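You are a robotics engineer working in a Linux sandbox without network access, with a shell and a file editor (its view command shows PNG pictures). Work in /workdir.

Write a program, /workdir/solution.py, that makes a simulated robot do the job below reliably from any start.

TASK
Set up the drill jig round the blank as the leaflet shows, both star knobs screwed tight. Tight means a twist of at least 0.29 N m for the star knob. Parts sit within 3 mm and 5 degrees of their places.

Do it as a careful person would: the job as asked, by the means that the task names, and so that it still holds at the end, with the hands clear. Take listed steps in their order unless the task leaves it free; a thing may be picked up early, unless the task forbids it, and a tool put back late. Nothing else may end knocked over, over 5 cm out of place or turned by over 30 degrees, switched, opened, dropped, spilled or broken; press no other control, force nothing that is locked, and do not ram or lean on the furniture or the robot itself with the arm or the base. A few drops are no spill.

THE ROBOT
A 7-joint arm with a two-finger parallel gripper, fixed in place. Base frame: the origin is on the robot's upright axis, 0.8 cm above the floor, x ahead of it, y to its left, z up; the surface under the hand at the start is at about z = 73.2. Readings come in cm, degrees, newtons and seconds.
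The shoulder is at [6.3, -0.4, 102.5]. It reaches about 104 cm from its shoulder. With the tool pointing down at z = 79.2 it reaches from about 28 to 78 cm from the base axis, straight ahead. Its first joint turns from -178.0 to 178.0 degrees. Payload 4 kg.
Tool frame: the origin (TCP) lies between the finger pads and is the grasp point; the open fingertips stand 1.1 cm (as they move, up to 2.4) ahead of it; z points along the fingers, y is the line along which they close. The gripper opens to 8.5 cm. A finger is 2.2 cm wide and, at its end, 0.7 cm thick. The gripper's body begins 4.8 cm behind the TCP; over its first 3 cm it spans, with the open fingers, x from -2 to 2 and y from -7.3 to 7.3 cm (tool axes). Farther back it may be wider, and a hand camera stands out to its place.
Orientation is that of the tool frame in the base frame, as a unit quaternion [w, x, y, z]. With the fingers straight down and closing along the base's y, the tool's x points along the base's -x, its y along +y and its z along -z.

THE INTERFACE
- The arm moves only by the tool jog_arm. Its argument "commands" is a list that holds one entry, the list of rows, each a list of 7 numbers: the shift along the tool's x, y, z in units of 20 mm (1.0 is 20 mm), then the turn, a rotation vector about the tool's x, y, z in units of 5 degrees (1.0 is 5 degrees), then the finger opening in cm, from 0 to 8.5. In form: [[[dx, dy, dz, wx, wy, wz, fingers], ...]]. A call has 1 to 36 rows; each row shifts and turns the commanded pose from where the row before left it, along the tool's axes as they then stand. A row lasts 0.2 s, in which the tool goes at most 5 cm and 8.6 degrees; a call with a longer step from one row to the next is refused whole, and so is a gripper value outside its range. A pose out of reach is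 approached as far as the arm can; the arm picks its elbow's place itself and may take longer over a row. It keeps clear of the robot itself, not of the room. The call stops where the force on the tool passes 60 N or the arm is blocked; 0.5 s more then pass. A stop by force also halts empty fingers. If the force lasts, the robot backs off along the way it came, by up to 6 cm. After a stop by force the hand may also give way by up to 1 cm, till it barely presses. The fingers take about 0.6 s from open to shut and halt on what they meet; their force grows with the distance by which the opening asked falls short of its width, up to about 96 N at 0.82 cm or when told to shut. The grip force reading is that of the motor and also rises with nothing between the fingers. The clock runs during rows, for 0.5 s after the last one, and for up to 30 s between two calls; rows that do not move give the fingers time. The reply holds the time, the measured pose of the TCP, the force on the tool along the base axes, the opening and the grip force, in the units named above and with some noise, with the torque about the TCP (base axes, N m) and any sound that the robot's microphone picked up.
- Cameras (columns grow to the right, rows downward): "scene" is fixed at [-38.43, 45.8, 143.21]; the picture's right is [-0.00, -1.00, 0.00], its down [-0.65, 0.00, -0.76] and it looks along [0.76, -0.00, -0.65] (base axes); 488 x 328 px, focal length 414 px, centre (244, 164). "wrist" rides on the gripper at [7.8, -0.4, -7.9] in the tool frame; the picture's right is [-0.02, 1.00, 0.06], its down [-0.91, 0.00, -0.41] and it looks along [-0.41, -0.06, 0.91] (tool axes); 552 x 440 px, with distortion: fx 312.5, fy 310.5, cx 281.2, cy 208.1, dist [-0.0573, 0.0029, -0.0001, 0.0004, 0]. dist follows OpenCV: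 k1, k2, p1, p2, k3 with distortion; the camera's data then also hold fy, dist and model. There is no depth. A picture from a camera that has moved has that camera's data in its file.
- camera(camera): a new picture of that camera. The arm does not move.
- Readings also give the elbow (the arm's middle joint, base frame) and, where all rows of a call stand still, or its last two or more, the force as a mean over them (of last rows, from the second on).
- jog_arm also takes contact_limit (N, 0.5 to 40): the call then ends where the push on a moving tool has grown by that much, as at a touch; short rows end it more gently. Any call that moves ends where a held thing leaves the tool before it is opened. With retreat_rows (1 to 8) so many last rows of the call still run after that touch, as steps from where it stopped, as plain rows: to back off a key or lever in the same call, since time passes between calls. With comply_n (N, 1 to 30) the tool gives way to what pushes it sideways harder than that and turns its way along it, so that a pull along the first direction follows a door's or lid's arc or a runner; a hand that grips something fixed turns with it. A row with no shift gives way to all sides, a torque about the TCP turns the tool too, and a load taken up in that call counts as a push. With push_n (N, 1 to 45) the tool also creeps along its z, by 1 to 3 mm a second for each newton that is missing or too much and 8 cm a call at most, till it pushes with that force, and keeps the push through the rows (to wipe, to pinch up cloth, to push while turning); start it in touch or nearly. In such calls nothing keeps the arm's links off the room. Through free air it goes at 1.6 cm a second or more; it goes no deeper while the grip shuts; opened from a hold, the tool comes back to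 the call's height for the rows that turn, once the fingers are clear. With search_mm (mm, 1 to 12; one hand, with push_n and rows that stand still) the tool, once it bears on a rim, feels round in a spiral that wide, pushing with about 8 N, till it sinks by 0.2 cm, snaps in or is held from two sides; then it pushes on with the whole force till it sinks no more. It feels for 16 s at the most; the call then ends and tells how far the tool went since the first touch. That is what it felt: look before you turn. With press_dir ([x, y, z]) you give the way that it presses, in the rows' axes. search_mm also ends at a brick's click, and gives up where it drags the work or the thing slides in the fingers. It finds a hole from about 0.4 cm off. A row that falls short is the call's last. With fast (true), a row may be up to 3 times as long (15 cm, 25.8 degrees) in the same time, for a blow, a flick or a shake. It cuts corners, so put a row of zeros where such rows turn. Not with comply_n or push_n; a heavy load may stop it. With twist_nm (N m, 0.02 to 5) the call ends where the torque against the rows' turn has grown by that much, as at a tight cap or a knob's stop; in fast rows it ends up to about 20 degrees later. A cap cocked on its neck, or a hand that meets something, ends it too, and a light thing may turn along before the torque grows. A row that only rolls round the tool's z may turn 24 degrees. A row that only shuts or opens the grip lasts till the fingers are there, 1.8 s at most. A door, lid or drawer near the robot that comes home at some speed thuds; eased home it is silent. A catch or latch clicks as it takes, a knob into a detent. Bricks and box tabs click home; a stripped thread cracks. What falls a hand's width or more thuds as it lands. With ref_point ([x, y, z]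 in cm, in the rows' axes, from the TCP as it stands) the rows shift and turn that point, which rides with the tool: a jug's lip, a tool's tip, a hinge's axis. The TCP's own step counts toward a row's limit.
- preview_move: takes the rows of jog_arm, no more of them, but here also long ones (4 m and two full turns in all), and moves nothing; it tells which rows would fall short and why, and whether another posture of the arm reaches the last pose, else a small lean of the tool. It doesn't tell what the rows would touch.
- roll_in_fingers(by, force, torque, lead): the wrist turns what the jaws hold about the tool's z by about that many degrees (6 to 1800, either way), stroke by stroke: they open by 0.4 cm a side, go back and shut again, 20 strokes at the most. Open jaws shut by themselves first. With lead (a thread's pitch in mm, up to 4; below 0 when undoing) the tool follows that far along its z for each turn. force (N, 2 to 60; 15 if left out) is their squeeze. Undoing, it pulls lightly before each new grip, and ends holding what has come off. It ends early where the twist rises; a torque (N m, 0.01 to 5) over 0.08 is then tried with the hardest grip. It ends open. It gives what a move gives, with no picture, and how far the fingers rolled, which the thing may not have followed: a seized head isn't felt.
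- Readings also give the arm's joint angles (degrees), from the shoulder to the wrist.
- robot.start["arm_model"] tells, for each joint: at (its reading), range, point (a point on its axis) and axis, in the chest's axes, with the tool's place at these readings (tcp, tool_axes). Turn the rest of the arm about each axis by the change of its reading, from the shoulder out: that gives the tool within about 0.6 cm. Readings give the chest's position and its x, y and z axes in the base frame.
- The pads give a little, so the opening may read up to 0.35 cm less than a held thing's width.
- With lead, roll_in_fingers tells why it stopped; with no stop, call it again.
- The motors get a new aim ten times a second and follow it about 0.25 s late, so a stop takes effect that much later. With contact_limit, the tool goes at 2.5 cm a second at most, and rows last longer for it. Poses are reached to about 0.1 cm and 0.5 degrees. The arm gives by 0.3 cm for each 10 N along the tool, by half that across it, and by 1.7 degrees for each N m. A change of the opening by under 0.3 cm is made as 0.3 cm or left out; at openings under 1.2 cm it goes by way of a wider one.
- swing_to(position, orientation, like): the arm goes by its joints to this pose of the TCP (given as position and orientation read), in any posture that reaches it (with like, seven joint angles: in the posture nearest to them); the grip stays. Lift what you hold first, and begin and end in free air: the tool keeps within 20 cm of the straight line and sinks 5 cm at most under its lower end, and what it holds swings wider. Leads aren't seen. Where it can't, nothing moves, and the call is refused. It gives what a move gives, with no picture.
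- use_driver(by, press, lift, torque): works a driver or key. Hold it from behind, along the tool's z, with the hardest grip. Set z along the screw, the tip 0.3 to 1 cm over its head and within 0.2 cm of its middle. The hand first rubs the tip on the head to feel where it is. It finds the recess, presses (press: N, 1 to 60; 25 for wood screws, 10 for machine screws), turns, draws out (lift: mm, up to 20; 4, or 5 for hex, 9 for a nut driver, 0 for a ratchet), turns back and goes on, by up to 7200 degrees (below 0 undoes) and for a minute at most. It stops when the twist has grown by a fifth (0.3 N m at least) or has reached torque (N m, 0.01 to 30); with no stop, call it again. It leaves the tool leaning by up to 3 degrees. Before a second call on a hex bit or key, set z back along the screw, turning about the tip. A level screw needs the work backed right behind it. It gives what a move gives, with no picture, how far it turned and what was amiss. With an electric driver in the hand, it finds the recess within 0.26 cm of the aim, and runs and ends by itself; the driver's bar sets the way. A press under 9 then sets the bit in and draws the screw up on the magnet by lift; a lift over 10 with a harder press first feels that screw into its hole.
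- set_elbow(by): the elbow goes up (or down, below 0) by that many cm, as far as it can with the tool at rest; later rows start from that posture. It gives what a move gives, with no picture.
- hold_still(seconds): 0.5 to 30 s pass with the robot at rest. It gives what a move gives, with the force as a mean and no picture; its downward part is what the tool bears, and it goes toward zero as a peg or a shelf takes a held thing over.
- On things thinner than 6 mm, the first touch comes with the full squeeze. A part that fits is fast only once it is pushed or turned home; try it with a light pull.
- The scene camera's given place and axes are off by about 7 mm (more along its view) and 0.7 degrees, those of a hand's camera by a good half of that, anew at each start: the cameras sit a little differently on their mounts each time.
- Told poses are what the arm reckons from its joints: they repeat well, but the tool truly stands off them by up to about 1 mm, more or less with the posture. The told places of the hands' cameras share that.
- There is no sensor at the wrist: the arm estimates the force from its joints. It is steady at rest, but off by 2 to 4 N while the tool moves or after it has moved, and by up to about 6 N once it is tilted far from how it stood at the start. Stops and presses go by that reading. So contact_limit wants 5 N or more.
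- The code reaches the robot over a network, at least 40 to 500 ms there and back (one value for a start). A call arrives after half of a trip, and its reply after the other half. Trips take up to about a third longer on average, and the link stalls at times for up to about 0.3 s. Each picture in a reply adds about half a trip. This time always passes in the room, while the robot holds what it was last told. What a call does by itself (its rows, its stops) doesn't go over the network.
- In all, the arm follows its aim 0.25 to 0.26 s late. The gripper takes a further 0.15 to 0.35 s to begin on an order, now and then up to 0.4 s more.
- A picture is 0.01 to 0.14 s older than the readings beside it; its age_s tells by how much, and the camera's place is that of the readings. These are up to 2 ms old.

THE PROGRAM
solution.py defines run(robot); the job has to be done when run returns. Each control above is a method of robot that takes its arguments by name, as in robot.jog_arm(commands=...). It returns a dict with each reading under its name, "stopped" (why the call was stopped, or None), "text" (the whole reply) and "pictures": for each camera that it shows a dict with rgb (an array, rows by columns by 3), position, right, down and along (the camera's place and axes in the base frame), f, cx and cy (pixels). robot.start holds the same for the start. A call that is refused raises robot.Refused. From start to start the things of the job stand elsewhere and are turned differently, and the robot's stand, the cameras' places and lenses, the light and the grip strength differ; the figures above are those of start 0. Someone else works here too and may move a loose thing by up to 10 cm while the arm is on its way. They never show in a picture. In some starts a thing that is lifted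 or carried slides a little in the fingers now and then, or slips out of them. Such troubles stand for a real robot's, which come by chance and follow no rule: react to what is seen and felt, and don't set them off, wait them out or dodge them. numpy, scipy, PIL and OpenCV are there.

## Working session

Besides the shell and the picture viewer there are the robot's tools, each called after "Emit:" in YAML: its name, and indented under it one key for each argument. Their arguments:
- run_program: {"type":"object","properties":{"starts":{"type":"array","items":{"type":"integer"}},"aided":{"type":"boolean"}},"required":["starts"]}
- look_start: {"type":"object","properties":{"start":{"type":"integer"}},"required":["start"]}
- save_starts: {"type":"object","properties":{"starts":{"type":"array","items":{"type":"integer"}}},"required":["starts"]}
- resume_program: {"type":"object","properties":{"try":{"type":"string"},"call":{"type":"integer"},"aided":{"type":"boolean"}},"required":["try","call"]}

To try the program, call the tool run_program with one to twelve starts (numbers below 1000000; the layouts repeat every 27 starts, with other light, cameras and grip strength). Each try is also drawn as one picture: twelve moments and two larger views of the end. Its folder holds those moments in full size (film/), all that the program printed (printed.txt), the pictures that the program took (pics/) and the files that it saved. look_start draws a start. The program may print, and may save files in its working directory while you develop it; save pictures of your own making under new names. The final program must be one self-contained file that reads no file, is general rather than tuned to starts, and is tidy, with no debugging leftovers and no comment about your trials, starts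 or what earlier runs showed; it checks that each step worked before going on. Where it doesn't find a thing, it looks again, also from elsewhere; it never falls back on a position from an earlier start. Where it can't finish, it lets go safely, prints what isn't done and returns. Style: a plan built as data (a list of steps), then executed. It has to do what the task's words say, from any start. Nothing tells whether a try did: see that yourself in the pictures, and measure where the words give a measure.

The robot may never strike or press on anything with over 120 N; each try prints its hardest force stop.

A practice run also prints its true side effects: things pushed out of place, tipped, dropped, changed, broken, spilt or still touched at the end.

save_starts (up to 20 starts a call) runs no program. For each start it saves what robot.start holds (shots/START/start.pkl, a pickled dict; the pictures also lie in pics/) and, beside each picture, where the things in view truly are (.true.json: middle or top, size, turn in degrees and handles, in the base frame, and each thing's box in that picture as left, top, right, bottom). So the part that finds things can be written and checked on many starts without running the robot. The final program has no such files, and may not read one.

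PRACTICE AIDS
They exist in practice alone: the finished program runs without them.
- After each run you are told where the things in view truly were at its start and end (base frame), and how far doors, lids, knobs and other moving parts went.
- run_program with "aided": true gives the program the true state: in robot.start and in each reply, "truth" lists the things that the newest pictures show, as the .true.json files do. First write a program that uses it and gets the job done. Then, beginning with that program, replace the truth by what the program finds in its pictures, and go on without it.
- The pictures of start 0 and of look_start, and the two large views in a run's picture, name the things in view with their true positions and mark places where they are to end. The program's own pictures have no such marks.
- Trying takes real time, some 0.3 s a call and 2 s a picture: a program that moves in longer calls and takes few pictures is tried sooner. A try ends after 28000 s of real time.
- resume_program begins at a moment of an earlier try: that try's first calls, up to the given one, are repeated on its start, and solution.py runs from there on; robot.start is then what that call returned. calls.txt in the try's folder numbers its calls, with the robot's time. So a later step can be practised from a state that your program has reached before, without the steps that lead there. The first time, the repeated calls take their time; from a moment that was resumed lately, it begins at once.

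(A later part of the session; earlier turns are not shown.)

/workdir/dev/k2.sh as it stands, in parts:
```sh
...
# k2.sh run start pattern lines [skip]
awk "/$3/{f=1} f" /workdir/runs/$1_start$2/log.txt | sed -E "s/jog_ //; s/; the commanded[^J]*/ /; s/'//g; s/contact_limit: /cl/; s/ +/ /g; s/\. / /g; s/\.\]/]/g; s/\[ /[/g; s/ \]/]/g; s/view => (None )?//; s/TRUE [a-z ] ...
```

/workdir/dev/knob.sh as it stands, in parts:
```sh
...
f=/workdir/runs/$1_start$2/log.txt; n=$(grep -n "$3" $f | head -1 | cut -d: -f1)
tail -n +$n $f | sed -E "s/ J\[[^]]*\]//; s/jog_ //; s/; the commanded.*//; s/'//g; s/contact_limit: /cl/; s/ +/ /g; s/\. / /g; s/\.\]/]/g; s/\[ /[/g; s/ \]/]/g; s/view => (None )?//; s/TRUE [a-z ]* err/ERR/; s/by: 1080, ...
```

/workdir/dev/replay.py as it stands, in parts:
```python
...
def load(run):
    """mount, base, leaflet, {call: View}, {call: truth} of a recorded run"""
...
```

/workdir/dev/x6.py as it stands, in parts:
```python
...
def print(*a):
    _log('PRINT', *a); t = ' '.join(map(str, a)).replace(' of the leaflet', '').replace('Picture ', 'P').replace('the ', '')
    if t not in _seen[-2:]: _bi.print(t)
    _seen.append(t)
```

View /workdir/runs/018_start106/film.png

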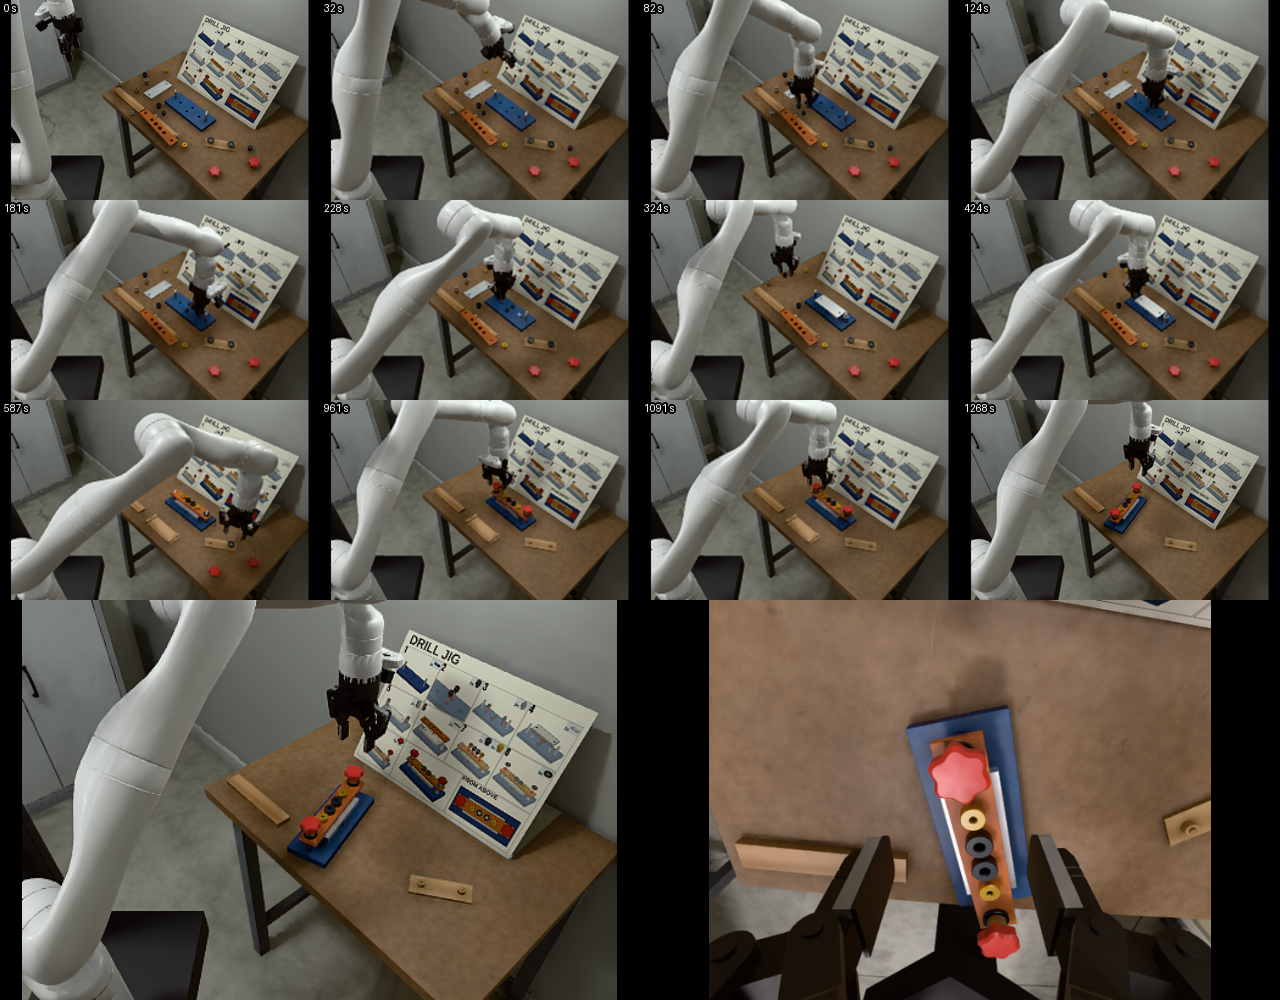

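```bash
cd /workdir && for s in 106 108; do echo == $s; awk '/^tighten/{p=1} /^attempt|^let_go/{p=0} p' runs/018_start$s/log.txt | grep -v ' pic ' | sed -E "s/'//g; s/force: 20, //; s/, lead: 1.5//; s/ J\[.*//; s/  +/ /g; s/stopped: the twist at the wrist//; s/\[ /[/g" | cut -c1-175; done
```

```text
== 106
tighten #14:star knob
 308 t644 jog_ n2 g4.9 {contact_limit: 12} -> <[55.52 35.96 84.95] [-121.43 0.26 -0.01]> F[0. 2. 1.] M[-0.41 0.05 0.19] op4.87/0 
 309 t706 roll n1 g0.0 {by: 1080, torque: 0.2} -> <[55.6 36.11 84.85] [-141.72 0.03 -0.62]> F[1. -1. -1.] M[0.22 0.19 0.24] op5.45/0 740.0 
 310 t707 jog_ n1 g5.5 {contact_limit: 12} -> <[55.58 36.11 85.06] [-141.72 -0.11 0.04]> F[2. -0. -1.] M[0.01 0.4 0.28] op5.45/0 
 311 t768 roll n1 g0.0 {by: 1080, torque: 0.2} -> <[55.6 36.05 84.93] [-141.83 -0.19 -0.54]> F[0. 1. -0.] M[-0.14 0. 0.07] op5.45/0 720.0 
 312 t769 jog_ n1 g5.5 {contact_limit: 12} -> <[55.62 36.08 85.03] [-141.83 0.03 -0.25]> F[1. 2. -1.] M[-0.14 0.11 0. ] op5.45/0 
 313 t835 roll n1 g0.0 {by: 1080, torque: 0.2} -> <[55.53 36.13 85.02] [45.28 0.09 0.21]> F[0. 0. -0.] M[-0.11 0.04 0.08] op5.47/0 the twist at the wrist rose to the torque as
 314 t837 jog_ n1 g0.0 -> <[55.53 36.13 85.04] [45.39 0.09 0.21]> F[1. 0. -0.] M[-0.04 0.2 -0.1 ] op3.77/75 
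 315 t839 jog_ n6 g0.0 {push_n: 25} -> <[55.52 36.12 85.01] [45.39 0.45 0.18]> F[-9. -8. 24.] M[-0.28 -0.42 -0.03] op3.77/75 
 316 t842 jog_ n7 g0.0 {push_n: 25, twist_nm: 1.2} -> <[55.51 36.14 84.93] [32.16 0.6 -0.41]> F[-6. -7. 23.] M[0.01 0.48 0.44] op3.77/74 
 317 t844 jog_ n1 g4.9 -> <[55.5 36.13 84.89] [32.05 0.63 -0.3 ]> F[-0. 0. -0.] M[-0.1 -0.04 0.07] op4.87/0 
 318 t845 jog_ n1 g4.9 -> <[55.51 36.1 83.54] [31.21 0.03 0.11]> F[-2. -0. -2.] M[0. -0.2 0.14] op4.87/0 
 319 t846 jog_ n2 g4.9 -> <[55.54 36.16 85.17] [32.05 0.88 -0.25]> F[-1. -0. -2.] M[-0.05 -0.01 0.01] op4.87/0 
 320 t847 jog_ n1 g4.9 {contact_limit: 12} -> <[55.57 36.15 85.09] [31.94 0.06 0.22]> F[0. -1. -2.] M[-0.02 0.13 0.09] op4.87/0 
 321 t860 roll n1 g0.0 {by: 15, torque: 0.35} -> <[55.62 36.15 84.95] [30.96 0.06 0.22]> F[1. -0. -1.] M[0.02 0.04 0.16] op5.47/0 the twist at the wrist rose to the torque ask
 322 t861 jog_ n3 g5.5 -> <[55.61 36.15 88.98] [30.96 0.06 0.22]> F[1. 1. -1.] M[-0.07 0.15 0.04] op5.47/0 
 track_jig view => <jig base [50.08 42.75 74.99] y129.9 t0.0 m0.93> TRUE jig base err [0.08 -0.05 -0.01] tilt 0 yaw -50.0
 proud #14:star knob => -0.03 TRUE star knob err [0.03 -0.1 -0.04] tilt 0 yaw -75.0
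tighten #15:star knob
 338 t898 jog_ n2 g4.9 {contact_limit: 12} -> <[44.49 49.34 85.01] [-102.91 0.41 -0.03]> F[1. 0. -2.] M[-0.19 0.18 0.19] op4.87/0 
 339 t961 roll n1 g0.0 {by: 1080, torque: 0.2} -> <[44.46 49.47 84.85] [-122.77 -0.72 -0.13]> F[1. 0. -1.] M[-0.08 0.09 0.07] op5.47/0 740.0 
 340 t962 jog_ n1 g5.5 {contact_limit: 12} -> <[44.46 49.49 85.05] [-122.77 0.05 0.1 ]> F[1. 2. -1.] M[-0.29 0.13 -0.04] op5.47/0 
 341 t1023 roll n1 g0.0 {by: 1080, torque: 0.2} -> <[44.51 49.42 84.94] [-123.18 0.41 0.04]> F[0. 0. 0.] M[-0.13 -0.02 0.13] op5.47/0 720.0 
 342 t1024 jog_ n1 g5.5 {contact_limit: 12} -> <[44.48 49.39 84.92] [-123.18 -0.01 -0.26]> F[0. 0. -1.] M[-0.16 -0.02 0.18] op5.47/0 
 343 t1091 roll n1 g0.0 {by: 1080, torque: 0.2} -> <[44.41 49.53 84.85] [59.59 0.41 0.03]> F[0. -0. 0.] M[0.11 0.26 0.21] op5.52/0 the twist at the wrist rose to the torque as
 344 t1093 jog_ n1 g0.0 -> <[44.39 49.54 84.86] [59.75 0.45 -0.13]> F[4. -1. -1.] M[-0.17 0.46 -0.12] op3.79/74 
 345 t1095 jog_ n6 g0.0 {push_n: 25} -> <[44.4 49.54 84.82] [59.59 0.77 -0.04]> F[-4. -6. 24.] M[-0.48 0.26 -0.06] op3.79/73 
 346 t1097 jog_ n7 g0.0 {push_n: 25, twist_nm: 1.2} -> <[44.47 49.56 84.76] [46.16 0.81 0.15]> F[-7. -8. 24.] M[-0.56 -1.18 0.34] op3.79/72 
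 347 t1099 jog_ n1 g4.9 -> <[44.47 49.55 84.72] [45.79 0.65 0.35]> F[-0. -2. -1.] M[0.24 -0.13 0.13] op4.87/0 
 348 t1100 jog_ n1 g4.9 -> <[44.42 49.54 83.28] [45.79 0.65 0.35]> F[0. -1. 0.] M[0.07 0.05 0.15] op4.87/0 
 349 t1102 jog_ n2 g4.9 -> <[44.48 49.53 85.07] [45.18 0.45 0.19]> F[0. -1. -1.] M[0.13 0.06 -0.08] op4.87/0 
 350 t1103 jog_ n1 g4.9 {contact_limit: 12} -> <[44.37 49.52 84.9 ] [45.28 0.3 0.12]> F[-1. -0. -2.] M[0. -0.11 -0.1 ] op4.87/0 
 351 t1116 roll n1 g0.0 {by: 15, torque: 0.35} -> <[44.45 49.65 84.89] [31.22 -0.23 0.9 ]> F[1. 0. -1.] M[0. 0.04 0.08] op5.57/0 15.0 
 352 t1118 jog_ n1 g5.6 {contact_limit: 12} -> <[44.39 49.73 85.07] [31.69 -0.06 -0.22]> F[0. -0. -2.] M[-0.03 -0.08 0.16] op5.57/0 
 353 t1132 roll n1 g0.0 {by: 1080, torque: 0.2} -> <[44.42 49.48 84.9 ] [-28.49 -0.11 -0.5 ]> F[0. -1. -0.] M[0.18 0.09 0. ] op5.47/0 the twist at the wrist rose to the torque
 354 t1134 jog_ n1 g0.0 -> <[44.38 49.44 84.88] [-28.6 -0.08 -0.61]> F[0. -2. -5.] M[1.18 -0.39 0.28] op3.72/74 
 355 t1136 jog_ n6 g0.0 {push_n: 25} -> <[44.34 49.45 84.78] [-28.71 -0.08 -0.61]> F[-7. -8. 25.] M[-1.17 0.74 -0.02] op3.72/74 
 356 t1140 jog_ n7 g0.0 {push_n: 25, twist_nm: 1.2} -> <[44.53 49.76 84.68] [-40.6 -0.04 0.11]> F[-5. -6. 21.] M[0.73 -0.59 0.8 ] op3.72/74 
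 357 t1142 jog_ n1 g4.8 -> <[44.44 49.77 84.6 ] [-40.5 -0.1 -0.4]> F[0. 1. -1.] M[-0.18 0.03 0.09] op4.85/0 
 358 t1143 jog_ n1 g4.8 -> <[44.37 49.48 83.19] [-42.45 -0.13 -0.3 ]> F[-0. -1. -1.] M[0.21 0.06 -0.03] op4.85/0 
 359 t1144 jog_ n2 g4.8 -> <[44.5 49.77 84.84] [-40.6 -0.14 -0.29]> F[0. -0. -0.] M[0.03 0.08 0.12] op4.85/0 
 360 t1145 jog_ n1 g4.8 {contact_limit: 12} -> <[44.45 49.54 85.01] [-40.6 0.25 -0.03]> F[-1. 0. -2.] M[0.01 -0.1 0.09] op4.85/0 
 361 t1158 roll n1 g0.0 {by: 15, torque: 0.35} -> <[44.4 49.56 84.9 ] [-40.75 0.06 -0.83]> F[0. -0. -0.] M[-0.08 0.03 0.02] op5.47/0 the twist at the wrist rose to the torque 
 362 t1159 jog_ n3 g5.5 -> <[44.35 49.59 88.93] [-40.75 0.06 -0.83]> F[0. 1. -2.] M[-0.13 -0.01 0.06] op5.47/0 
PRINT Picture 9 of the leaflet: the jig is not where it was.
tighten #15:star knob
 388 t1232 jog_ n3 g5.1 {contact_limit: 12} -> <[44.43 49.21 84.81] [52.1 0.16 -0.2 ]> F[1. 0. 0.] M[0.04 0.29 0.11] op5.11/0 
 389 t1244 roll n1 g0.0 {by: 1080, torque: 0.2} -> <[44.39 49.31 84.87] [51.59 0.06 -0.67]> F[-1. -0. -1.] M[-0.03 -0.15 0.07] op5.47/0 the twist at the wrist rose to the torq
 390 t1246 jog_ n1 g0.0 -> <[44.39 49.31 84.89] [51.59 0.16 -0.72]> F[2. -0. -1.] M[-0.01 0.47 -0.09] op3.77/76 
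 391 t1248 jog_ n6 g0.0 {push_n: 25} -> <[44.39 49.31 84.87] [51.34 0.73 -0.6 ]> F[-6. -8. 26.] M[-0.3 0.67 0.29] op3.77/76 
 392 t1250 jog_ n7 g0.0 {push_n: 25, twist_nm: 1.2} -> <[44.41 49.36 84.87] [48.68 0.81 -0.99]> F[-2. 4. -3.] M[-0.59 -0.14 -0.07] op3.77/76 in row 4: the torque grew by the a
 393 t1251 jog_ n1 g4.9 -> <[44.49 49.39 84.73] [49.4 0.7 -0.95]> F[0. -2. -1.] M[0.39 -0.02 0.02] op4.85/0 
 394 t1252 jog_ n1 g4.9 -> <[44.49 49.38 85.09] [49.45 0.8 -1. ]> F[0. -0. -2.] M[0.1 -0.06 -0.12] op4.85/0 
 395 t1253 jog_ n1 g4.9 {contact_limit: 12} -> <[44.36 49.33 85.02] [49.54 -0.1 0.05]> F[-0. -0. -1.] M[0.21 -0.03 0.02] op4.85/0 
 396 t1265 roll n1 g0.0 {by: 15, torque: 0.35} -> <[44.47 49.33 85.08] [48.52 -0.1 0.05]> F[0. -0. -1.] M[0.02 0.17 0.1 ] op5.47/0 the twist at the wrist rose to the torque as
 397 t1266 jog_ n3 g5.5 -> <[44.46 49.35 89.08] [48.52 -0.1 0.05]> F[2. 1. -2.] M[-0.05 0.45 -0.27] op5.47/0 
 track_jig view => <jig base [40.1 42.02 74.98] y59.4 t0.0 m0.95> TRUE jig base err [-0. -0.08 -0.02] tilt 0 yaw -120.0
 proud #15:star knob => 0.01 TRUE thick washer err [0.11 -0.12 0.46] tilt 0 yaw -63.0
== 108
tighten #14:star knob
 300 t618 jog_ n2 g4.8 {contact_limit: 12} -> <[48.49 47.63 83.12] [-113.83 -0.5 -0.77]> F[-0. 1. -0.] M[-0.09 -0.15 0.15] op4.85/1 
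 301 t683 roll n1 g0.0 {by: 1080, torque: 0.2} -> <[48.37 47.15 82.96] [-133.95 -0.13 -1.19]> F[0. 1. -2.] M[0.07 -0.22 0.1 ] op5.37/0 740.0 
 302 t684 jog_ n1 g5.4 {contact_limit: 12} -> <[48.37 47.17 83.07] [-133.99 -0. 0. ]> F[-1. 0. -1.] M[-0.17 -0.3 0.11] op5.40/0 
 303 t746 roll n1 g0.0 {by: 1080, torque: 0.2} -> <[48.47 47.14 82.9 ] [-123.95 -0.39 0.73]> F[-2. 2. -2.] M[-0.09 -0.38 -0.01] op5.40/1 710.0 
 304 t747 jog_ n1 g5.4 {contact_limit: 12} -> <[48.44 47.21 83.05] [-123.95 0.21 0.15]> F[-1. 1. -1.] M[-0.06 -0.11 0.19] op5.37/0 
 305 t798 roll n1 g0.0 {by: 1080, torque: 0.2} -> <[48.43 47.19 83.01] [45.54 -0.8 0.46]> F[-1. 2. -3.] M[-0.26 -0.25 -0.13] op5.44/0 the twist at the wrist rose to the torque
 306 t800 jog_ n1 g0.0 -> <[48.42 47.2 83.02] [45.39 -0.8 0.46]> F[1. -0. -2.] M[0.83 1.25 -0.12] op3.74/95 
 307 t802 jog_ n6 g0.0 {push_n: 25} -> <[48.49 47.3 83. ] [45.54 -0.57 0.12]> F[-1. -11. 23.] M[0.38 0.14 -0.24] op3.74/95 
 308 t804 jog_ n7 g0.0 {push_n: 25, twist_nm: 1.2} -> <[48.61 47.34 82.96] [31.94 -0.27 -0.52]> F[-8. -2. 26.] M[-2.14 -1.81 0.31] op3.74/96 
 309 t807 jog_ n1 g4.8 -> <[48.62 47.36 82.94] [31.46 -0.22 -0.77]> F[-1. 0. 0.] M[0.01 -0.05 -0.02] op4.85/0 
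 310 t808 jog_ n1 g4.8 -> <[48.44 47.18 81.27] [31.46 -0.98 -0.08]> F[-0. 0. -2.] M[0.1 0. 0.11] op4.85/0 
 311 t809 jog_ n2 g4.8 -> <[48.63 47.29 83.35] [31.46 -0.22 -0.77]> F[0. 1. 1.] M[-0.28 -0.06 0.14] op4.85/0 
 312 t810 jog_ n1 g4.8 {contact_limit: 12} -> <[48.4 47.28 83.07] [31.47 -0.05 0.25]> F[0. 1. -1.] M[-0.11 0.06 -0.12] op4.85/0 
 313 t816 roll n1 g0.0 {by: 15, torque: 0.35} -> <[48.59 47.12 83.23] [16.44 0.07 0.45]> F[-3. 2. -2.] M[-0.27 -0.49 -0.09] op5.44/0 15.0 
 314 t817 jog_ n1 g5.4 {contact_limit: 12} -> <[48.58 47.21 83.1 ] [16.55 -0. 0. ]> F[-2. 1. -1.] M[-0.05 -0.32 -0.1 ] op5.44/0 
 315 t830 roll n1 g0.0 {by: 1080, torque: 0.2} -> <[48.81 46.7 83.13] [12.52 -0.16 -0.44]> F[-2. 1. -1.] M[-0.35 -0.28 -0.1 ] op5.40/0 the twist at the wrist rose to the torqu
 316 t832 jog_ n1 g0.0 -> <[48.99 46.61 83.16] [12.29 -0.16 -0.44]> F[0. -1. 2.] M[-1.39 -0.36 -0.58] op3.74/92 
 317 t834 jog_ n6 g0.0 {push_n: 25} -> <[49.2 46.75 83.1 ] [12.29 0.95 -0.79]> F[-4. -0. 22.] M[-2.21 -1.12 0.31] op3.74/94 
 318 t837 jog_ n7 g0.0 {push_n: 25, twist_nm: 1.2} -> <[49.33 46.8 83.07] [-1.37 1.15 -0.44]> F[-2. -8. 22.] M[1.01 -0.46 0.46] op3.74/91 
 319 t840 jog_ n1 g4.8 -> <[49.35 46.76 82.99] [-1.83 0.92 -0.44]> F[0. 1. -1.] M[-0.12 0.08 -0.13] op4.81/0 
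 320 t841 jog_ n1 g4.8 -> <[48.91 46.81 81.81] [-1.95 -0.11 -0. ]> F[-1. 1. 4.] M[0.04 -0.19 -0.05] op4.81/1 
 321 t842 jog_ n2 g4.8 -> <[49.25 46.69 82.92] [-1.6 0.58 -0.79]> F[0. 1. -1.] M[0.08 -0.07 -0.14] op4.81/0 
 322 t843 jog_ n1 g4.8 {contact_limit: 12} -> <[48.88 46.72 83.03] [-1.6 0.35 -0.11]> F[1. 1. -0.] M[-0.17 0. 0.2 ] op4.81/0 
 323 t856 roll n1 g0.0 {by: 15, torque: 0.35} -> <[48.96 45.95 83.14] [-5.39 -0.45 -0.25]> F[-2. 2. -0.] M[-0.2 -0.25 -0.05] op5.40/0 the twist at the wrist rose to the torque
 324 t858 jog_ n3 g5.4 -> <[48.95 45.93 87.16] [-5.39 -0.45 -0.25]> F[-2. 0. -1.] M[-0.11 -0.39 0.03] op5.40/0 
PRINT Picture 9 of the leaflet: the jig is not where it was.
tighten #14:star knob
 350 t935 jog_ n2 g5.0 {contact_limit: 12} -> <[50.23 45.81 83.12] [48.05 -0.05 -0.1 ]> F[-1. 2. -0.] M[-0.1 -0.16 -0.07] op5.00/0 
 351 t948 roll n1 g0.0 {by: 1080, torque: 0.2} -> <[50.17 45.89 83.19] [47.03 0.51 0.03]> F[0. 0. -2.] M[-0.09 -0.1 -0.03] op5.40/0 the twist at the wrist rose to the torque a
 352 t950 jog_ n1 g0.0 -> <[50.2 45.85 83.22] [47.13 0.51 0.03]> F[2. 0. -1.] M[0.09 0.17 -0.1 ] op3.66/93 
 353 t952 jog_ n6 g0.0 {push_n: 25} -> <[50.22 45.9 83.2 ] [46.92 0.87 -0. ]> F[-3. -8. 25.] M[-0.19 0.59 -0.72] op3.66/93 
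 354 t954 jog_ n7 g0.0 {push_n: 25, twist_nm: 1.2} -> <[50.24 46.07 83.11] [34.3 0.91 -0.16]> F[-6. -8. 26.] M[0.97 1.05 0.45] op3.63/92 
 355 t956 jog_ n1 g4.7 -> <[50.24 46.09 82.98] [33.83 0.58 -0.06]> F[-1. 0. 1.] M[-0.07 -0.21 0.04] op4.77/0 
 356 t957 jog_ n1 g4.7 -> <[50.21 45.85 81.63] [32.88 0.28 0.15]> F[-2. 0. -1.] M[-0.22 -0.43 0.01] op4.77/0 
 357 t958 jog_ n2 g4.7 -> <[50.22 46.1 83.23] [33.83 0.8 -0.12]> F[-1. 0. -2.] M[0.05 -0.13 -0.07] op4.77/0 
 358 t959 jog_ n1 g4.7 {contact_limit: 12} -> <[50.17 45.92 83.11] [33.83 -0.08 0.14]> F[-1. 1. -0.] M[0.04 -0.22 0.03] op4.77/0 
 359 t973 roll n1 g0.0 {by: 15, torque: 0.35} -> <[50.35 45.84 83.13] [31.21 0.13 -0.39]> F[-1. 1. 0.] M[-0.21 -0.07 0.07] op5.37/0 the twist at the wrist rose to the torque a
 360 t974 jog_ n3 g5.4 -> <[50.32 45.86 87.14] [31.21 0.13 -0.39]> F[-0. 0. -1.] M[0.07 0.02 0.06] op5.37/0 
 track_jig view => <jig base [47.91 53.98 73.28] y109.1 t0.0 m0.83> TRUE jig base err [-0.19 -0.02 0.08] tilt 0 yaw -71.0
 proud #14:star knob => -0.06 TRUE star knob err [-0.13 0.04 0.06] tilt 0 yaw -75.0
tighten #15:star knob
 375 t1011 jog_ n2 g4.8 {contact_limit: 12} -> <[45.27 61.82 83.1 ] [-107.98 -2.89 0.12]> F[-1. -0. -0.] M[0.01 -0.33 0.06] op4.74/0 
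 376 t1080 roll n1 g0.0 {by: 1080, torque: 0.2} -> <[43.76 61.71 83.3 ] [-98.26 -2.65 0.62]> F[-1. 1. -1.] M[-0.09 -0.24 -0.13] op5.22/0 710.0 
 377 t1081 jog_ n1 g5.2 {contact_limit: 12} -> <[43.8 61.69 83.08] [-98.27 -1.28 0.8 ]> F[-1. 1. -0.] M[0.04 -0.33 -0.13] op5.22/0 
 378 t1146 roll n1 g0.0 {by: 1080, torque: 0.2} -> <[42.75 61.18 83.31] [-99.07 -1.48 1.26]> F[-1. 1. -1.] M[-0.08 -0.09 -0.16] op5.25/0 720.0 
 379 t1148 jog_ n1 g5.2 {contact_limit: 12} -> <[42.77 61.16 83.08] [-99.08 -0.24 -0.1 ]> F[-2. 0. 0.] M[-0.03 -0.11 0.11] op5.25/0 
 380 t1199 roll n1 g0.0 {by: 1080, torque: 0.2} -> <[42.6 61.05 83.1 ] [65.6 -0.25 0.03]> F[-1. 1. 1.] M[-0.04 -0.16 -0.17] op5.37/0 the twist at the wrist rose to the torque 
 381 t1201 jog_ n1 g0.0 -> <[42.64 61.1 83.13] [65.92 -0.19 0.12]> F[-3. 5. -1.] M[-1.04 -1.86 0.51] op3.63/93 
 382 t1203 jog_ n6 g0.0 {push_n: 25} -> <[42.77 61.39 83.08] [65.76 0.76 -0.08]> F[2. -7. 24.] M[0.67 1.7 -0.03] op3.59/93 
 383 t1205 jog_ n7 g0.0 {push_n: 25, twist_nm: 1.2} -> <[42.74 61.44 82.94] [52.62 1.13 -0.05]> F[-6. 1. 24.] M[-1.12 -1.86 0.88] op3.59/93 
 384 t1208 jog_ n1 g4.7 -> <[42.97 61.55 82.93] [52.1 1.54 0.27]> F[-2. 0. -1.] M[0.01 -0.2 0.19] op4.74/0 
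 385 t1209 jog_ n1 g4.7 -> <[42.64 61.1 81.23] [51.7 0.21 -0.1 ]> F[-2. 2. 3.] M[-0.02 -0.23 0.06] op4.77/1 
 386 t1210 jog_ n2 g4.7 -> <[42.98 61.52 82.84] [52.2 0.97 0.42]> F[-2. 1. -1.] M[0. -0.43 -0.01] op4.74/0 
 387 t1211 jog_ n2 g4.7 {contact_limit: 12} -> <[42.58 61.03 83.13] [52.1 0.1 -0.05]> F[-0. 0. -1.] M[-0.12 -0.06 0.05] op4.74/0 
 388 t1224 roll n1 g0.0 {by: 15, torque: 0.35} -> <[43.43 61.2 83.13] [46.41 1.41 0.39]> F[-2. 0. -2.] M[-0.08 -0.35 0.1 ] op5.37/0 the twist at the wrist rose to the torque a
 389 t1226 jog_ n3 g5.4 -> <[43.43 61.21 87.08] [46.51 1.41 0.39]> F[-1. 1. -2.] M[-0.16 -0.17 0.04] op5.37/0 
 track_jig view => <jig base [48.37 54.81 73.28] y119.7 t0.0 m0.51> TRUE jig base err [-0.23 0.01 0.08] tilt 0 yaw -58.0
 proud #15:star knob => 0.46 TRUE thick washer err [-0. 0.22 0.46] tilt 0 yaw -27.0
tighten #15:star knob
 391 t1229 jog_ n9 g5.4 {contact_limit: 12} -> <[44.19 62.01 83.07] [46.51 2.54 0.4 ]> F[-0. 0. -0.] M[-0.06 -0.1 0.2 ] op5.37/0 
 392 t1242 roll n1 g0.0 {by: 1080, torque: 0.2} -> <[44.9 62.07 83.12] [41.44 3.34 1.06]> F[-0. 0. -2.] M[-0.09 0.05 -0.06] op5.37/0 the twist at the wrist rose to the torque 
 393 t1244 jog_ n1 g0.0 -> <[44.94 62.1 83.16] [41.33 3.42 1.28]> F[-2. 6. -2.] M[-1.33 -1.67 0.32] op3.63/96 
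 394 t1246 jog_ n6 g0.0 {push_n: 25} -> <[45.17 62.16 83.12] [41.43 4.32 1.06]> F[-4. -10. 28.] M[1.06 0.82 0.22] op3.59/96 
 395 t1248 jog_ n7 g0.0 {push_n: 25, twist_nm: 1.2} -> <[45.06 62.28 83.06] [29.28 4.21 1.15]> F[-6. -8. 27.] M[0.93 -0.26 0.99] op3.59/96 
 396 t1251 jog_ n1 g4.7 -> <[45.14 62.26 83.04] [28.81 4.18 1.06]> F[-0. 2. 0.] M[-0.21 -0.1 -0.14] op4.62/0 
 397 t1252 jog_ n1 g4.7 -> <[44.89 62.04 81.07] [27.5 3.02 1.74]> F[-1. 4. -0.] M[-0.47 -0.19 -0.07] op4.62/0 
 398 t1253 jog_ n2 g4.7 -> <[45.19 62.27 83.33] [28.33 4.14 1.44]> F[-2. 1. -0.] M[-0.01 -0.35 -0.09] op4.62/0 
 399 t1254 jog_ n1 g4.7 {contact_limit: 12} -> <[44.91 62.04 82.97] [28.94 2.46 1.26]> F[-0. -0. -0.] M[-0.04 -0.17 0.13] op4.62/0 
 400 t1260 roll n1 g0.0 {by: 15, torque: 0.35} -> <[45.08 62. 83.18] [13.98 2.21 2.04]> F[-1. 1. 0.] M[-0.02 -0.2 0. ] op5.37/0 15.0 
 401 t1261 jog_ n1 g5.4 {contact_limit: 12} -> <[45.07 61.99 83.1 ] [13.98 2.21 2.04]> F[-2. 1. 0.] M[-0.06 -0.24 -0.08] op5.37/0 
 402 t1274 roll n1 g0.0 {by: 1080, torque: 0.2} -> <[45.12 61.64 83.15] [13.07 2.25 1.47]> F[-2. 1. -0.] M[-0.19 -0.18 -0.1 ] op5.37/0 the twist at the wrist rose to the torqu
 403 t1275 jog_ n1 g0.0 -> <[45.09 61.56 83.18] [13.07 2.35 1.35]> F[-3. -4. 4.] M[0.6 0.29 -0.06] op3.59/96 
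 404 t1277 jog_ n6 g0.0 {push_n: 25} -> <[45.37 61.67 83.15] [13.29 3.15 1.25]> F[-4. -12. 31.] M[0.61 0.4 -0.21] op3.59/96 
 405 t1280 jog_ n7 g0.0 {push_n: 25, twist_nm: 1.2} -> <[45.39 61.85 83.1 ] [0.64 3.22 1.82]> F[-2. -0. 23.] M[-2.38 -0.64 0.9 ] op3.63/96 
 406 t1282 jog_ n1 g4.7 -> <[45.44 61.76 83.04] [-0.05 3.09 1.72]> F[0. -0. -0.] M[0.09 0.15 0.01] op4.77/0 
 407 t1284 jog_ n1 g4.7 -> <[45.12 61.6 81.32] [-0.95 2.16 1.85]> F[-1. 0. 4.] M[-0.25 -0.06 -0.09] op4.77/1 
 408 t1285 jog_ n2 g4.7 -> <[45.44 61.76 83.14] [-0.28 2.86 1.95]> F[-1. 0. 0.] M[-0.16 -0.23 0.18] op4.77/0 
 409 t1286 jog_ n1 g4.7 {contact_limit: 12} -> <[45.18 61.62 83.15] [0.21 1.26 1.83]> F[-1. 1. 0.] M[-0.17 -0.21 -0.01] op4.77/0 
 410 t1299 roll n1 g0.0 {by: 15, torque: 0.35} -> <[45.28 61.67 83.06] [-0.26 1.6 1.95]> F[-0. -0. -1.] M[-0.02 0.13 -0.02] op5.37/1 the twist at the wrist rose to the torque 
 411 t1301 jog_ n3 g5.4 -> <[44.78 60.94 87.1 ] [-0.26 1.6 1.95]> F[-1. 0. -1.] M[0.1 -0.21 0.05] op5.37/0 
PRINT Picture 9 of the leaflet: the jig is not where it was.
tighten #15:star knob
 439 t1391 jog_ n3 g5.0 {contact_limit: 12} -> <[45.66 61.47 82.76] [56.78 2.76 -0.19]> F[-1. 2. 0.] M[-0.04 -0.06 0.25] op5.03/0 
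 440 t1404 roll n1 g0.0 {by: 1080, torque: 0.2} -> <[45.85 61.51 82.83] [57.65 2.66 -0.16]> F[-1. 0. -0.] M[-0.11 -0.17 0.1 ] op5.25/0 the twist at the wrist rose to the torqu
 441 t1405 jog_ n1 g0.0 -> <[45.92 61.52 82.85] [57.49 2.66 -0.15]> F[1. 1. 3.] M[-0.61 0.32 -0.16] op3.59/96 
 442 t1407 jog_ n6 g0.0 {push_n: 25} -> <[45.99 61.53 82.82] [57.9 3.43 -0.19]> F[-10. -8. 24.] M[0.29 -0.44 -0.11] op3.59/95 
 443 t1410 jog_ n7 g0.0 {push_n: 25, twist_nm: 1.2} -> <[46.22 61.71 82.83] [50.98 3.85 -0.18]> F[-1. 3. 1.] M[-0.58 -0.56 0.43] op3.59/96 in row 5: the torque grew by the amo
 444 t1412 jog_ n1 g4.7 -> <[46.23 61.73 82.81] [51.24 3.64 -0.09]> F[-1. 0. -0.] M[0.02 -0.17 -0.17] op4.74/0 
 445 t1413 jog_ n1 g4.7 -> <[46.3 61.72 83.02] [51.24 3.7 -0.25]> F[-0. 0. -1.] M[0.15 -0.03 -0.07] op4.74/0 
 446 t1414 jog_ n2 g4.7 {contact_limit: 12} -> <[45.87 61.48 83.18] [51.22 3.22 0.36]> F[-0. 0. -1.] M[-0.02 0.01 0.08] op4.74/0 
 447 t1427 roll n1 g0.0 {by: 15, torque: 0.35} -> <[46.05 61.46 83.16] [50.92 3.07 0.32]> F[-2. 2. -0.] M[-0.16 -0.24 0. ] op5.37/0 the twist at the wrist rose to the torque a
 448 t1428 jog_ n3 g5.4 -> <[45.59 60.8 87.18] [50.92 2.96 0.36]> F[-1. 0. -1.] M[0.17 -0.39 -0.07] op5.37/0 
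 track_jig view => <jig base [44.61 53.58 73.28] y78.6 t0.0 m0.98> TRUE jig base err [-0.09 -0.02 0.08] tilt 0 yaw -102.0
 proud #15:star knob => -0.13 TRUE thick washer err [-0.14 -0.08 0.46] tilt 0 yaw -71.0
```

```bash
cd /workdir && cat dev/t42.py; python3 dev/t42.py 017 | cut -c1-200 | head -30; cat > dev/t50.py <<'E'
import re,sys,glob,pickle
for d in sorted(glob.glob('/workdir/runs/%s_start*'%sys.argv[1])):
    f=open(d+'/log.pkl','rb'); out=[]; s=re.search(r' s([\d.]+) ',open(d+'/log.txt').read())[1]
    while True:
        try: n,k,o=pickle.load(f)
        except EOFError: break
        if n=='roll_in_fingers':
            m=re.search(r'rolled[^\d]*([\d.]+)',o['text']); out.append('R%s%s'%(m[1].split('.')[0],'!' if 'rose' in o['text'] else ''))
        elif k.get('push_n')==25: out.append('%.2f'%o['moment'][2])
        elif k.get('push_n')==8: out.append('|')
    print(d.split('start')[-1],s,' '.join(out))
E
python3 dev/t50.py 018
```

```text
import sys,re,glob,pickle,numpy as np
from scipy.spatial.transform import Rotation
def az(o):
    w,x,y,z=o['orientation']; a=Rotation.from_quat([x,y,z,w]).as_matrix(); return np.degrees(np.arctan2(a[1,0],a[0,0]))
first=True
for d in sorted(glob.glob('runs/%s_start*'%sys.argv[1])):
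    f=open(d+'/log.pkl','rb'); R=[]
    while True:
        try: n,k,o=pickle.load(f); o.pop('pictures',0); R.append((n,k,o))
        except Exception: break
    for i,(n,k,o) in enumerate(R):
        if 'twist_nm' in k:
            if first: print(o['stopped']); first=False
            M=[R[j][2]['moment'][2] for j in range(i-2,i+2)]
            again=[R[j][2]['moment'][2] for j in range(i+5,i+15)] if i+15<len(R) and 'push_n' in R[i+8][1] and 'push_n' in R[i+10][1] else []
            print(d[14:],i,'turn %.0f'%((az(R[i-1][2])-az(o)+180)%360-180),(o['stopped'] or '')[8:32],M,'Fz%.0f'%o['wrist_force'][2],'g%.0f'%o['grasp_force'],'d%.2f'%np.linalg.norm(np.subtract(o['position'],R[i-3][2]['position'])[:2]),' '.join('%.1f'%a for a in again).replace('0.','.'))
        if 'crack' in o.get('text',''): print(d,i,'CRACK')
stopped in row 11: the torque grew by the amount asked; the commanded pose is now the measured one
122 439 turn 20 in row 11: the torque gr [0.27, 0.12, 0.38, -0.13] Fz1 g95 d0.00 .6 .3 .5 -.5 -.2 .7 -.2 -.2 .0 .1
122 505 turn 59  [-0.1, -0.13, 0.04, -0.01] Fz25 g83 d0.02 
122 513 turn 60  [-0.03, -0.02, -0.02, -0.05] Fz25 g88 d0.04 
122 521 turn 56 in row 30: the torque gr [0.19, -0.01, -0.24, -0.11] Fz3 g96 d0.04 -.1 -.2 -.1 .1 .0 -.2 -.2 -.1 -.1 -.1
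122 543 turn 60  [-0.05, 0.0, -0.02, -0.1] Fz25 g96 d0.17 
122 550 turn 59  [0.2, 0.12, 0.06, -0.11] Fz26 g96 d0.09 
122 558 turn 59  [-0.07, -0.02, 0.03, -0.16] Fz27 g82 d0.10 
122 566 turn 60  [-0.08, -0.22, -0.02, -0.06] Fz24 g96 d0.25 
122 574 turn 60  [-0.13, -0.09, 0.03, -0.02] Fz27 g96 d0.37 
122 612 turn 60  [0.05, 0.02, 0.05, -0.19] Fz26 g79 d0.20 
122 619 turn 59  [-0.13, -0.14, 0.0, 0.06] Fz27 g91 d0.15 
122 627 turn 48 in row 26: the torque gr [-0.13, -0.24, 0.02, 0.08] Fz4 g95 d0.06 -.1 .2 .2 .2 .0 .1 .0 .0 -.0 -.0
122 649 turn 60  [-0.06, -0.09, 0.1, 0.12] Fz27 g96 d0.08 
122 656 turn 59  [0.17, 0.11, 0.02, -0.11] Fz25 g96 d0.07 
122 664 turn 59  [0.02, 0.12, -0.06, -0.09] Fz26 g93 d0.08 
122 672 turn 60  [0.01, 0.03, 0.02, -0.05] Fz24 g83 d0.28 
122 680 turn 59  [0.05, 0.03, 0.19, 0.13] Fz27 g81 d0.74 
122 687 turn 60  [0.07, 0.06, 0.06, 0.05] Fz23 g96 d0.01 
122 695 turn 59  [-0.2, -0.19, 0.05, -0.07] Fz26 g81 d0.04 
122 729 turn 59  [0.03, -0.02, -0.02, -0.09] Fz28 g96 d0.21 
122 737 turn 15 in row 9: the torque gre [-0.1, -0.09, -0.04, 0.02] Fz2 g96 d0.01 -.0 .3 .3 .2 .1 .1 .5 .1 .1 .0
14 408 turn 30 in row 17: the torque gr [0.19, 0.13, 0.21, -0.02] Fz-1 g88 d0.05 
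14 430 turn 60  [-0.02, -0.02, 0.1, -0.08] Fz25 g92 d0.10 
14 438 turn 59  [0.07, 0.02, 0.13, 0.01] Fz24 g98 d0.04 
14 446 turn 60  [-0.03, 0.02, 0.12, 0.0] Fz25 g97 d0.03 
14 453 turn 60  [-0.15, -0.11, -0.08, -0.06] Fz25 g93 d0.01 
14 460 turn 59  [-0.16, -0.08, -0.09, -0.05] Fz25 g92 d0.01 
14 467 turn 19 in row 11: the torque gr [-0.22, -0.16, -0.16, 0.01] Fz-1 g97 d0.03 
14 476 turn 60  [-0.21, -0.19, 0.01, -0.09] Fz26 g97 d0.03 
100 0.948 | R750 R720 R126! -0.38 0.48 R0! | R760 R720 R119! -0.13 0.33 R0!
101 0.959 | R760 R720 R604! -0.20 0.41 R1! | R740 R720 R630! -0.09 0.40 R0!
102 0.980 | R750 R720 R270! -0.02 0.30 R1! | R740 R720 R270! 0.03 0.39 R0!
103 0.986 | R740 R720 R321! -0.09 0.43 R0! | R720 R730 R321! -0.08 0.56 R0!
104 1.035 
105 0.973 | R750 R720 R296! 0.35 0.44 R1! | R740 R720 R322! -0.05 0.67 R0!
106 0.963 | R740 R720 R579! -0.03 0.44 R1! | R740 R720 R579! -0.06 0.34 R15 R60! -0.02 0.80 R0! R0! 0.29 -0.07 R0!
107 0.983 | R740 R710 R451! 0.19 0.55 R1! | R750 R720 R425! -0.14 0.55 R1!
108 0.934 | R740 R710 R361! -0.24 0.31 R15 R2! 0.31 0.46 R1! R0! -0.72 0.45 R1! | R710 R720 R372! -0.03 0.88 R5! R7! 0.22 0.99 R15 R1! -0.21 0.90 R1! R0! -0.11 0.43 R0!
109 1.073 | R750 R720 R720 R193! 0.12 0.60 R0! | R760 R720 R720 R181! 0.20 0.04 R1!
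110 1.040 | R750 R720 R655! 0.01 0.43 R0! | R740 R720 R656! 0.30 0.34 R0!
149 0.958 | R730 R720 R431! -0.06 0.62 R0! | R622 R810 R480! 0.16 0.65 R0!
```

```bash
cd /workdir && cat > dev/t51.py <<'E'
import re,sys,glob,pickle,numpy as np
from scipy.spatial.transform import Rotation
for run in sys.argv[1:]:
    f=open('/workdir/runs/%s_start%s/log.pkl'%tuple(run.split('/')),'rb'); i=-1; on=False; last=None; seen=set()
    while True:
        try: n,k,o=pickle.load(f); i+=1
        except EOFError: break
        if n=='roll_in_fingers':
            on=True; key=(k['by'],'rose' in o['text'])
            if key not in seen and run==sys.argv[1]: seen.add(key); print(i,[l for l in o['text'].split('\n') if not re.match(r'(t|position|orient|wrist|moment|opening|grasp|joint|elbow|chest)\b',l)][:4])
        T=o.get('truth')
        if on and T and n=='camera':
            b=[t for t in T if t['name']=='jig base']; ks=[t for t in T if t['name']=='star knob' and b and t['centre'][2]>b[0]['centre'][2]+2]
            if b and ks:
                s=(b[0]['yaw'],sorted((t['yaw']-b[0]['yaw'])%360 for t in ks))
                if s!=last and (not last or len(s[1])>=len(last[1])): print(run,i,b[0]['centre'],s); last=s
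    print(ks[:1])
E
python3 dev/t51.py 018/108 018/106 | cut -c1-420
```

```text
301 ['orientation: [-0.003, -0.391, 0.92, 0.01]', 'wrist_force: [0.0, 0.7, -1.5]', 'mean force: [-0.52, 0.9, -1.11]', 'grasp_force: 0.1']
305 ['orientation: [-0.001, 0.922, 0.387, -0.008]', 'wrist_force: [-0.7, 1.7, -2.7]', 'mean force: [-0.79, 1.61, -2.73]', 'grasp_force: 0.2']
313 ['orientation: [-0.004, 0.99, 0.143, 0.0]', 'wrist_force: [-2.7, 2.2, -1.6]', 'mean force: [-1.88, 1.62, -2.11]', 'grasp_force: 0.2']
323 ['orientation: [0.002, 0.999, -0.047, -0.004]', 'wrist_force: [-1.7, 1.6, -0.1]', 'mean force: [-1.24, 0.83, -0.24]', 'grasp_force: 0.0']
018/108 325 [46.8, 53.4, 76.7] (-66.0, [6.0])
018/108 361 [48.1, 54.0, 76.7] (-71.0, [356.0])
018/108 390 [48.6, 54.8, 76.7] (-58.0, [356.0])
018/108 412 [45.4, 53.2, 76.7] (-93.0, [356.0])
018/108 449 [44.7, 53.6, 76.7] (-102.0, [357.0])
[{'name': 'star knob', 'centre': [43.0, 45.4, 80.6], 'size': [3.7, 3.7, 2.9], 'yaw': -105.0, 'tilt': 0, 'foot_top_z': [79.1, 82.1]}]
018/106 323 [50.0, 42.8, 78.5] (-50.0, [335.0])
018/106 363 [40.6, 41.6, 78.5] (-116.0, [335.0])
018/106 398 [40.1, 42.1, 78.5] (-120.0, [335.0])
[{'name': 'star knob', 'centre': [35.7, 34.6, 82.6], 'size': [3.9, 3.9, 3.0], 'yaw': -145.0, 'tilt': 0, 'foot_top_z': [81.1, 84.1]}]
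```

```bash
cd /workdir && cat > dev/t52.py <<'E'
import re,sys,pickle
f=open('/workdir/runs/%s_start%s/log.pkl'%tuple(sys.argv[1].split('/')),'rb'); i=-1
while True:
    try: n,k,o=pickle.load(f); i+=1
    except EOFError: break
    if str(i) in sys.argv[2:]: print(i,n,[l for l in o['text'].split('\n') if not re.match(r'(t:|position|orient|wrist|opening|grasp|joint|elbow|chest)',l)])
E
python3 dev/t52.py 018/108 301 305 307 308 313 315 323 | cut -c1-600; python3 dev/t42.py 017 | grep -v '^122\|^14 \|^41\|^95' | cut -c1-150 | head -20
```

```text
301 roll_in_fingers ['mean force: [-0.52, 0.9, -1.11]', 'moment: [0.07, -0.22, 0.1]', 'fingers rolled: 740.0', 'strokes: 5']
305 roll_in_fingers ['mean force: [-0.79, 1.61, -2.73]', 'moment: [-0.26, -0.25, -0.13]', 'fingers rolled: 361.0', 'strokes: 5', 'stopped: the twist at the wrist rose to the torque asked for']
307 jog_arm ['mean force: [-5.03, -2.99, 18.6]', 'moment: [0.38, 0.14, -0.24]']
308 jog_arm ['moment: [-2.14, -1.81, 0.31]']
313 roll_in_fingers ['mean force: [-1.88, 1.62, -2.11]', 'moment: [-0.27, -0.49, -0.09]', 'fingers rolled: 15.0', 'strokes: 1']
315 roll_in_fingers ['mean force: [-1.65, 1.0, -1.09]', 'moment: [-0.35, -0.28, -0.1]', 'fingers rolled: 2.0', 'strokes: 2', 'stopped: the twist at the wrist rose to the torque asked for']
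323 roll_in_fingers ['mean force: [-1.24, 0.83, -0.24]', 'moment: [-0.2, -0.25, -0.05]', 'fingers rolled: 1.0', 'strokes: 2', 'stopped: the twist at the wrist rose to the torque asked for']
stopped in row 11: the torque grew by the amount asked; the commanded pose is now the measured one
19 477 turn 19 in row 11: the torque gr [-0.19, -0.25, -0.2, -0.18] Fz3 g44 d0.05 -.2 .2 .3 .4 .4 .5 .7 .7 -.0 -.0
19 547 turn 17 in row 10: the torque gr [0.03, -0.02, -0.22, -0.13] Fz2 g45 d0.00 -.1 .3 .4 .6 .5 .6 .7 .7 -.1 -.1
20 382 turn 16 in row 9: the torque gre [0.13, 0.31, -0.31, -0.03] Fz6 g43 d0.06 .1 .7 .2 .4 .8 .5 .9 .8 -.1 -.1
21 468 turn 12 in row 8: the torque gre [0.19, -0.1, 0.11, 0.24] Fz0 g66 d0.01 -.5 .0 .1 .3 .8 .5 .8 .2 .1 .0
21 508 turn 17 in row 10: the torque gr [-0.42, -0.21, -0.16, 0.13] Fz1 g66 d0.08 .2 .9 .3 .2 .7 .7 .3 1.2 .1 .1
29 444 turn 19 in row 11: the torque gr [0.0, 0.37, -0.49, -0.05] Fz0 g44 d0.02 -.1 .6 .8 .9 .8 .8 .8 1.1 -.3 -.3
29 514 turn 7 in row 5: the torque gre [-0.2, -0.26, -0.19, -0.14] Fz1 g44 d0.03 -.2 .3 .2 .4 .3 .5 .5 .7 -.1 -.0
32 571 turn 14 in row 9: the torque gre [-0.28, 0.1, -0.66, 0.26] Fz5 g58 d0.02 .1 .5 .1 .8 1.0 1.1 1.1 .7 .2 .2
32 611 turn 17 in row 11: the torque gr [0.19, 0.0, -0.53, 0.0] Fz5 g61 d0.04 -.2 .4 .2 .7 .6 .6 .3 .8 .1 .1
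33 443 turn 20 in row 12: the torque gr [-0.25, 0.4, -0.4, 0.07] Fz1 g86 d0.05 .4 .1 1.1 .9 .1 .7 1.4 .4 .1 .1
33 483 turn 4 in row 4: the torque gre [0.26, 0.36, -0.01, 0.0] Fz1 g88 d0.10 -.1 .5 .2 .8 .2 .2 1.0 .1 .0 .0
```

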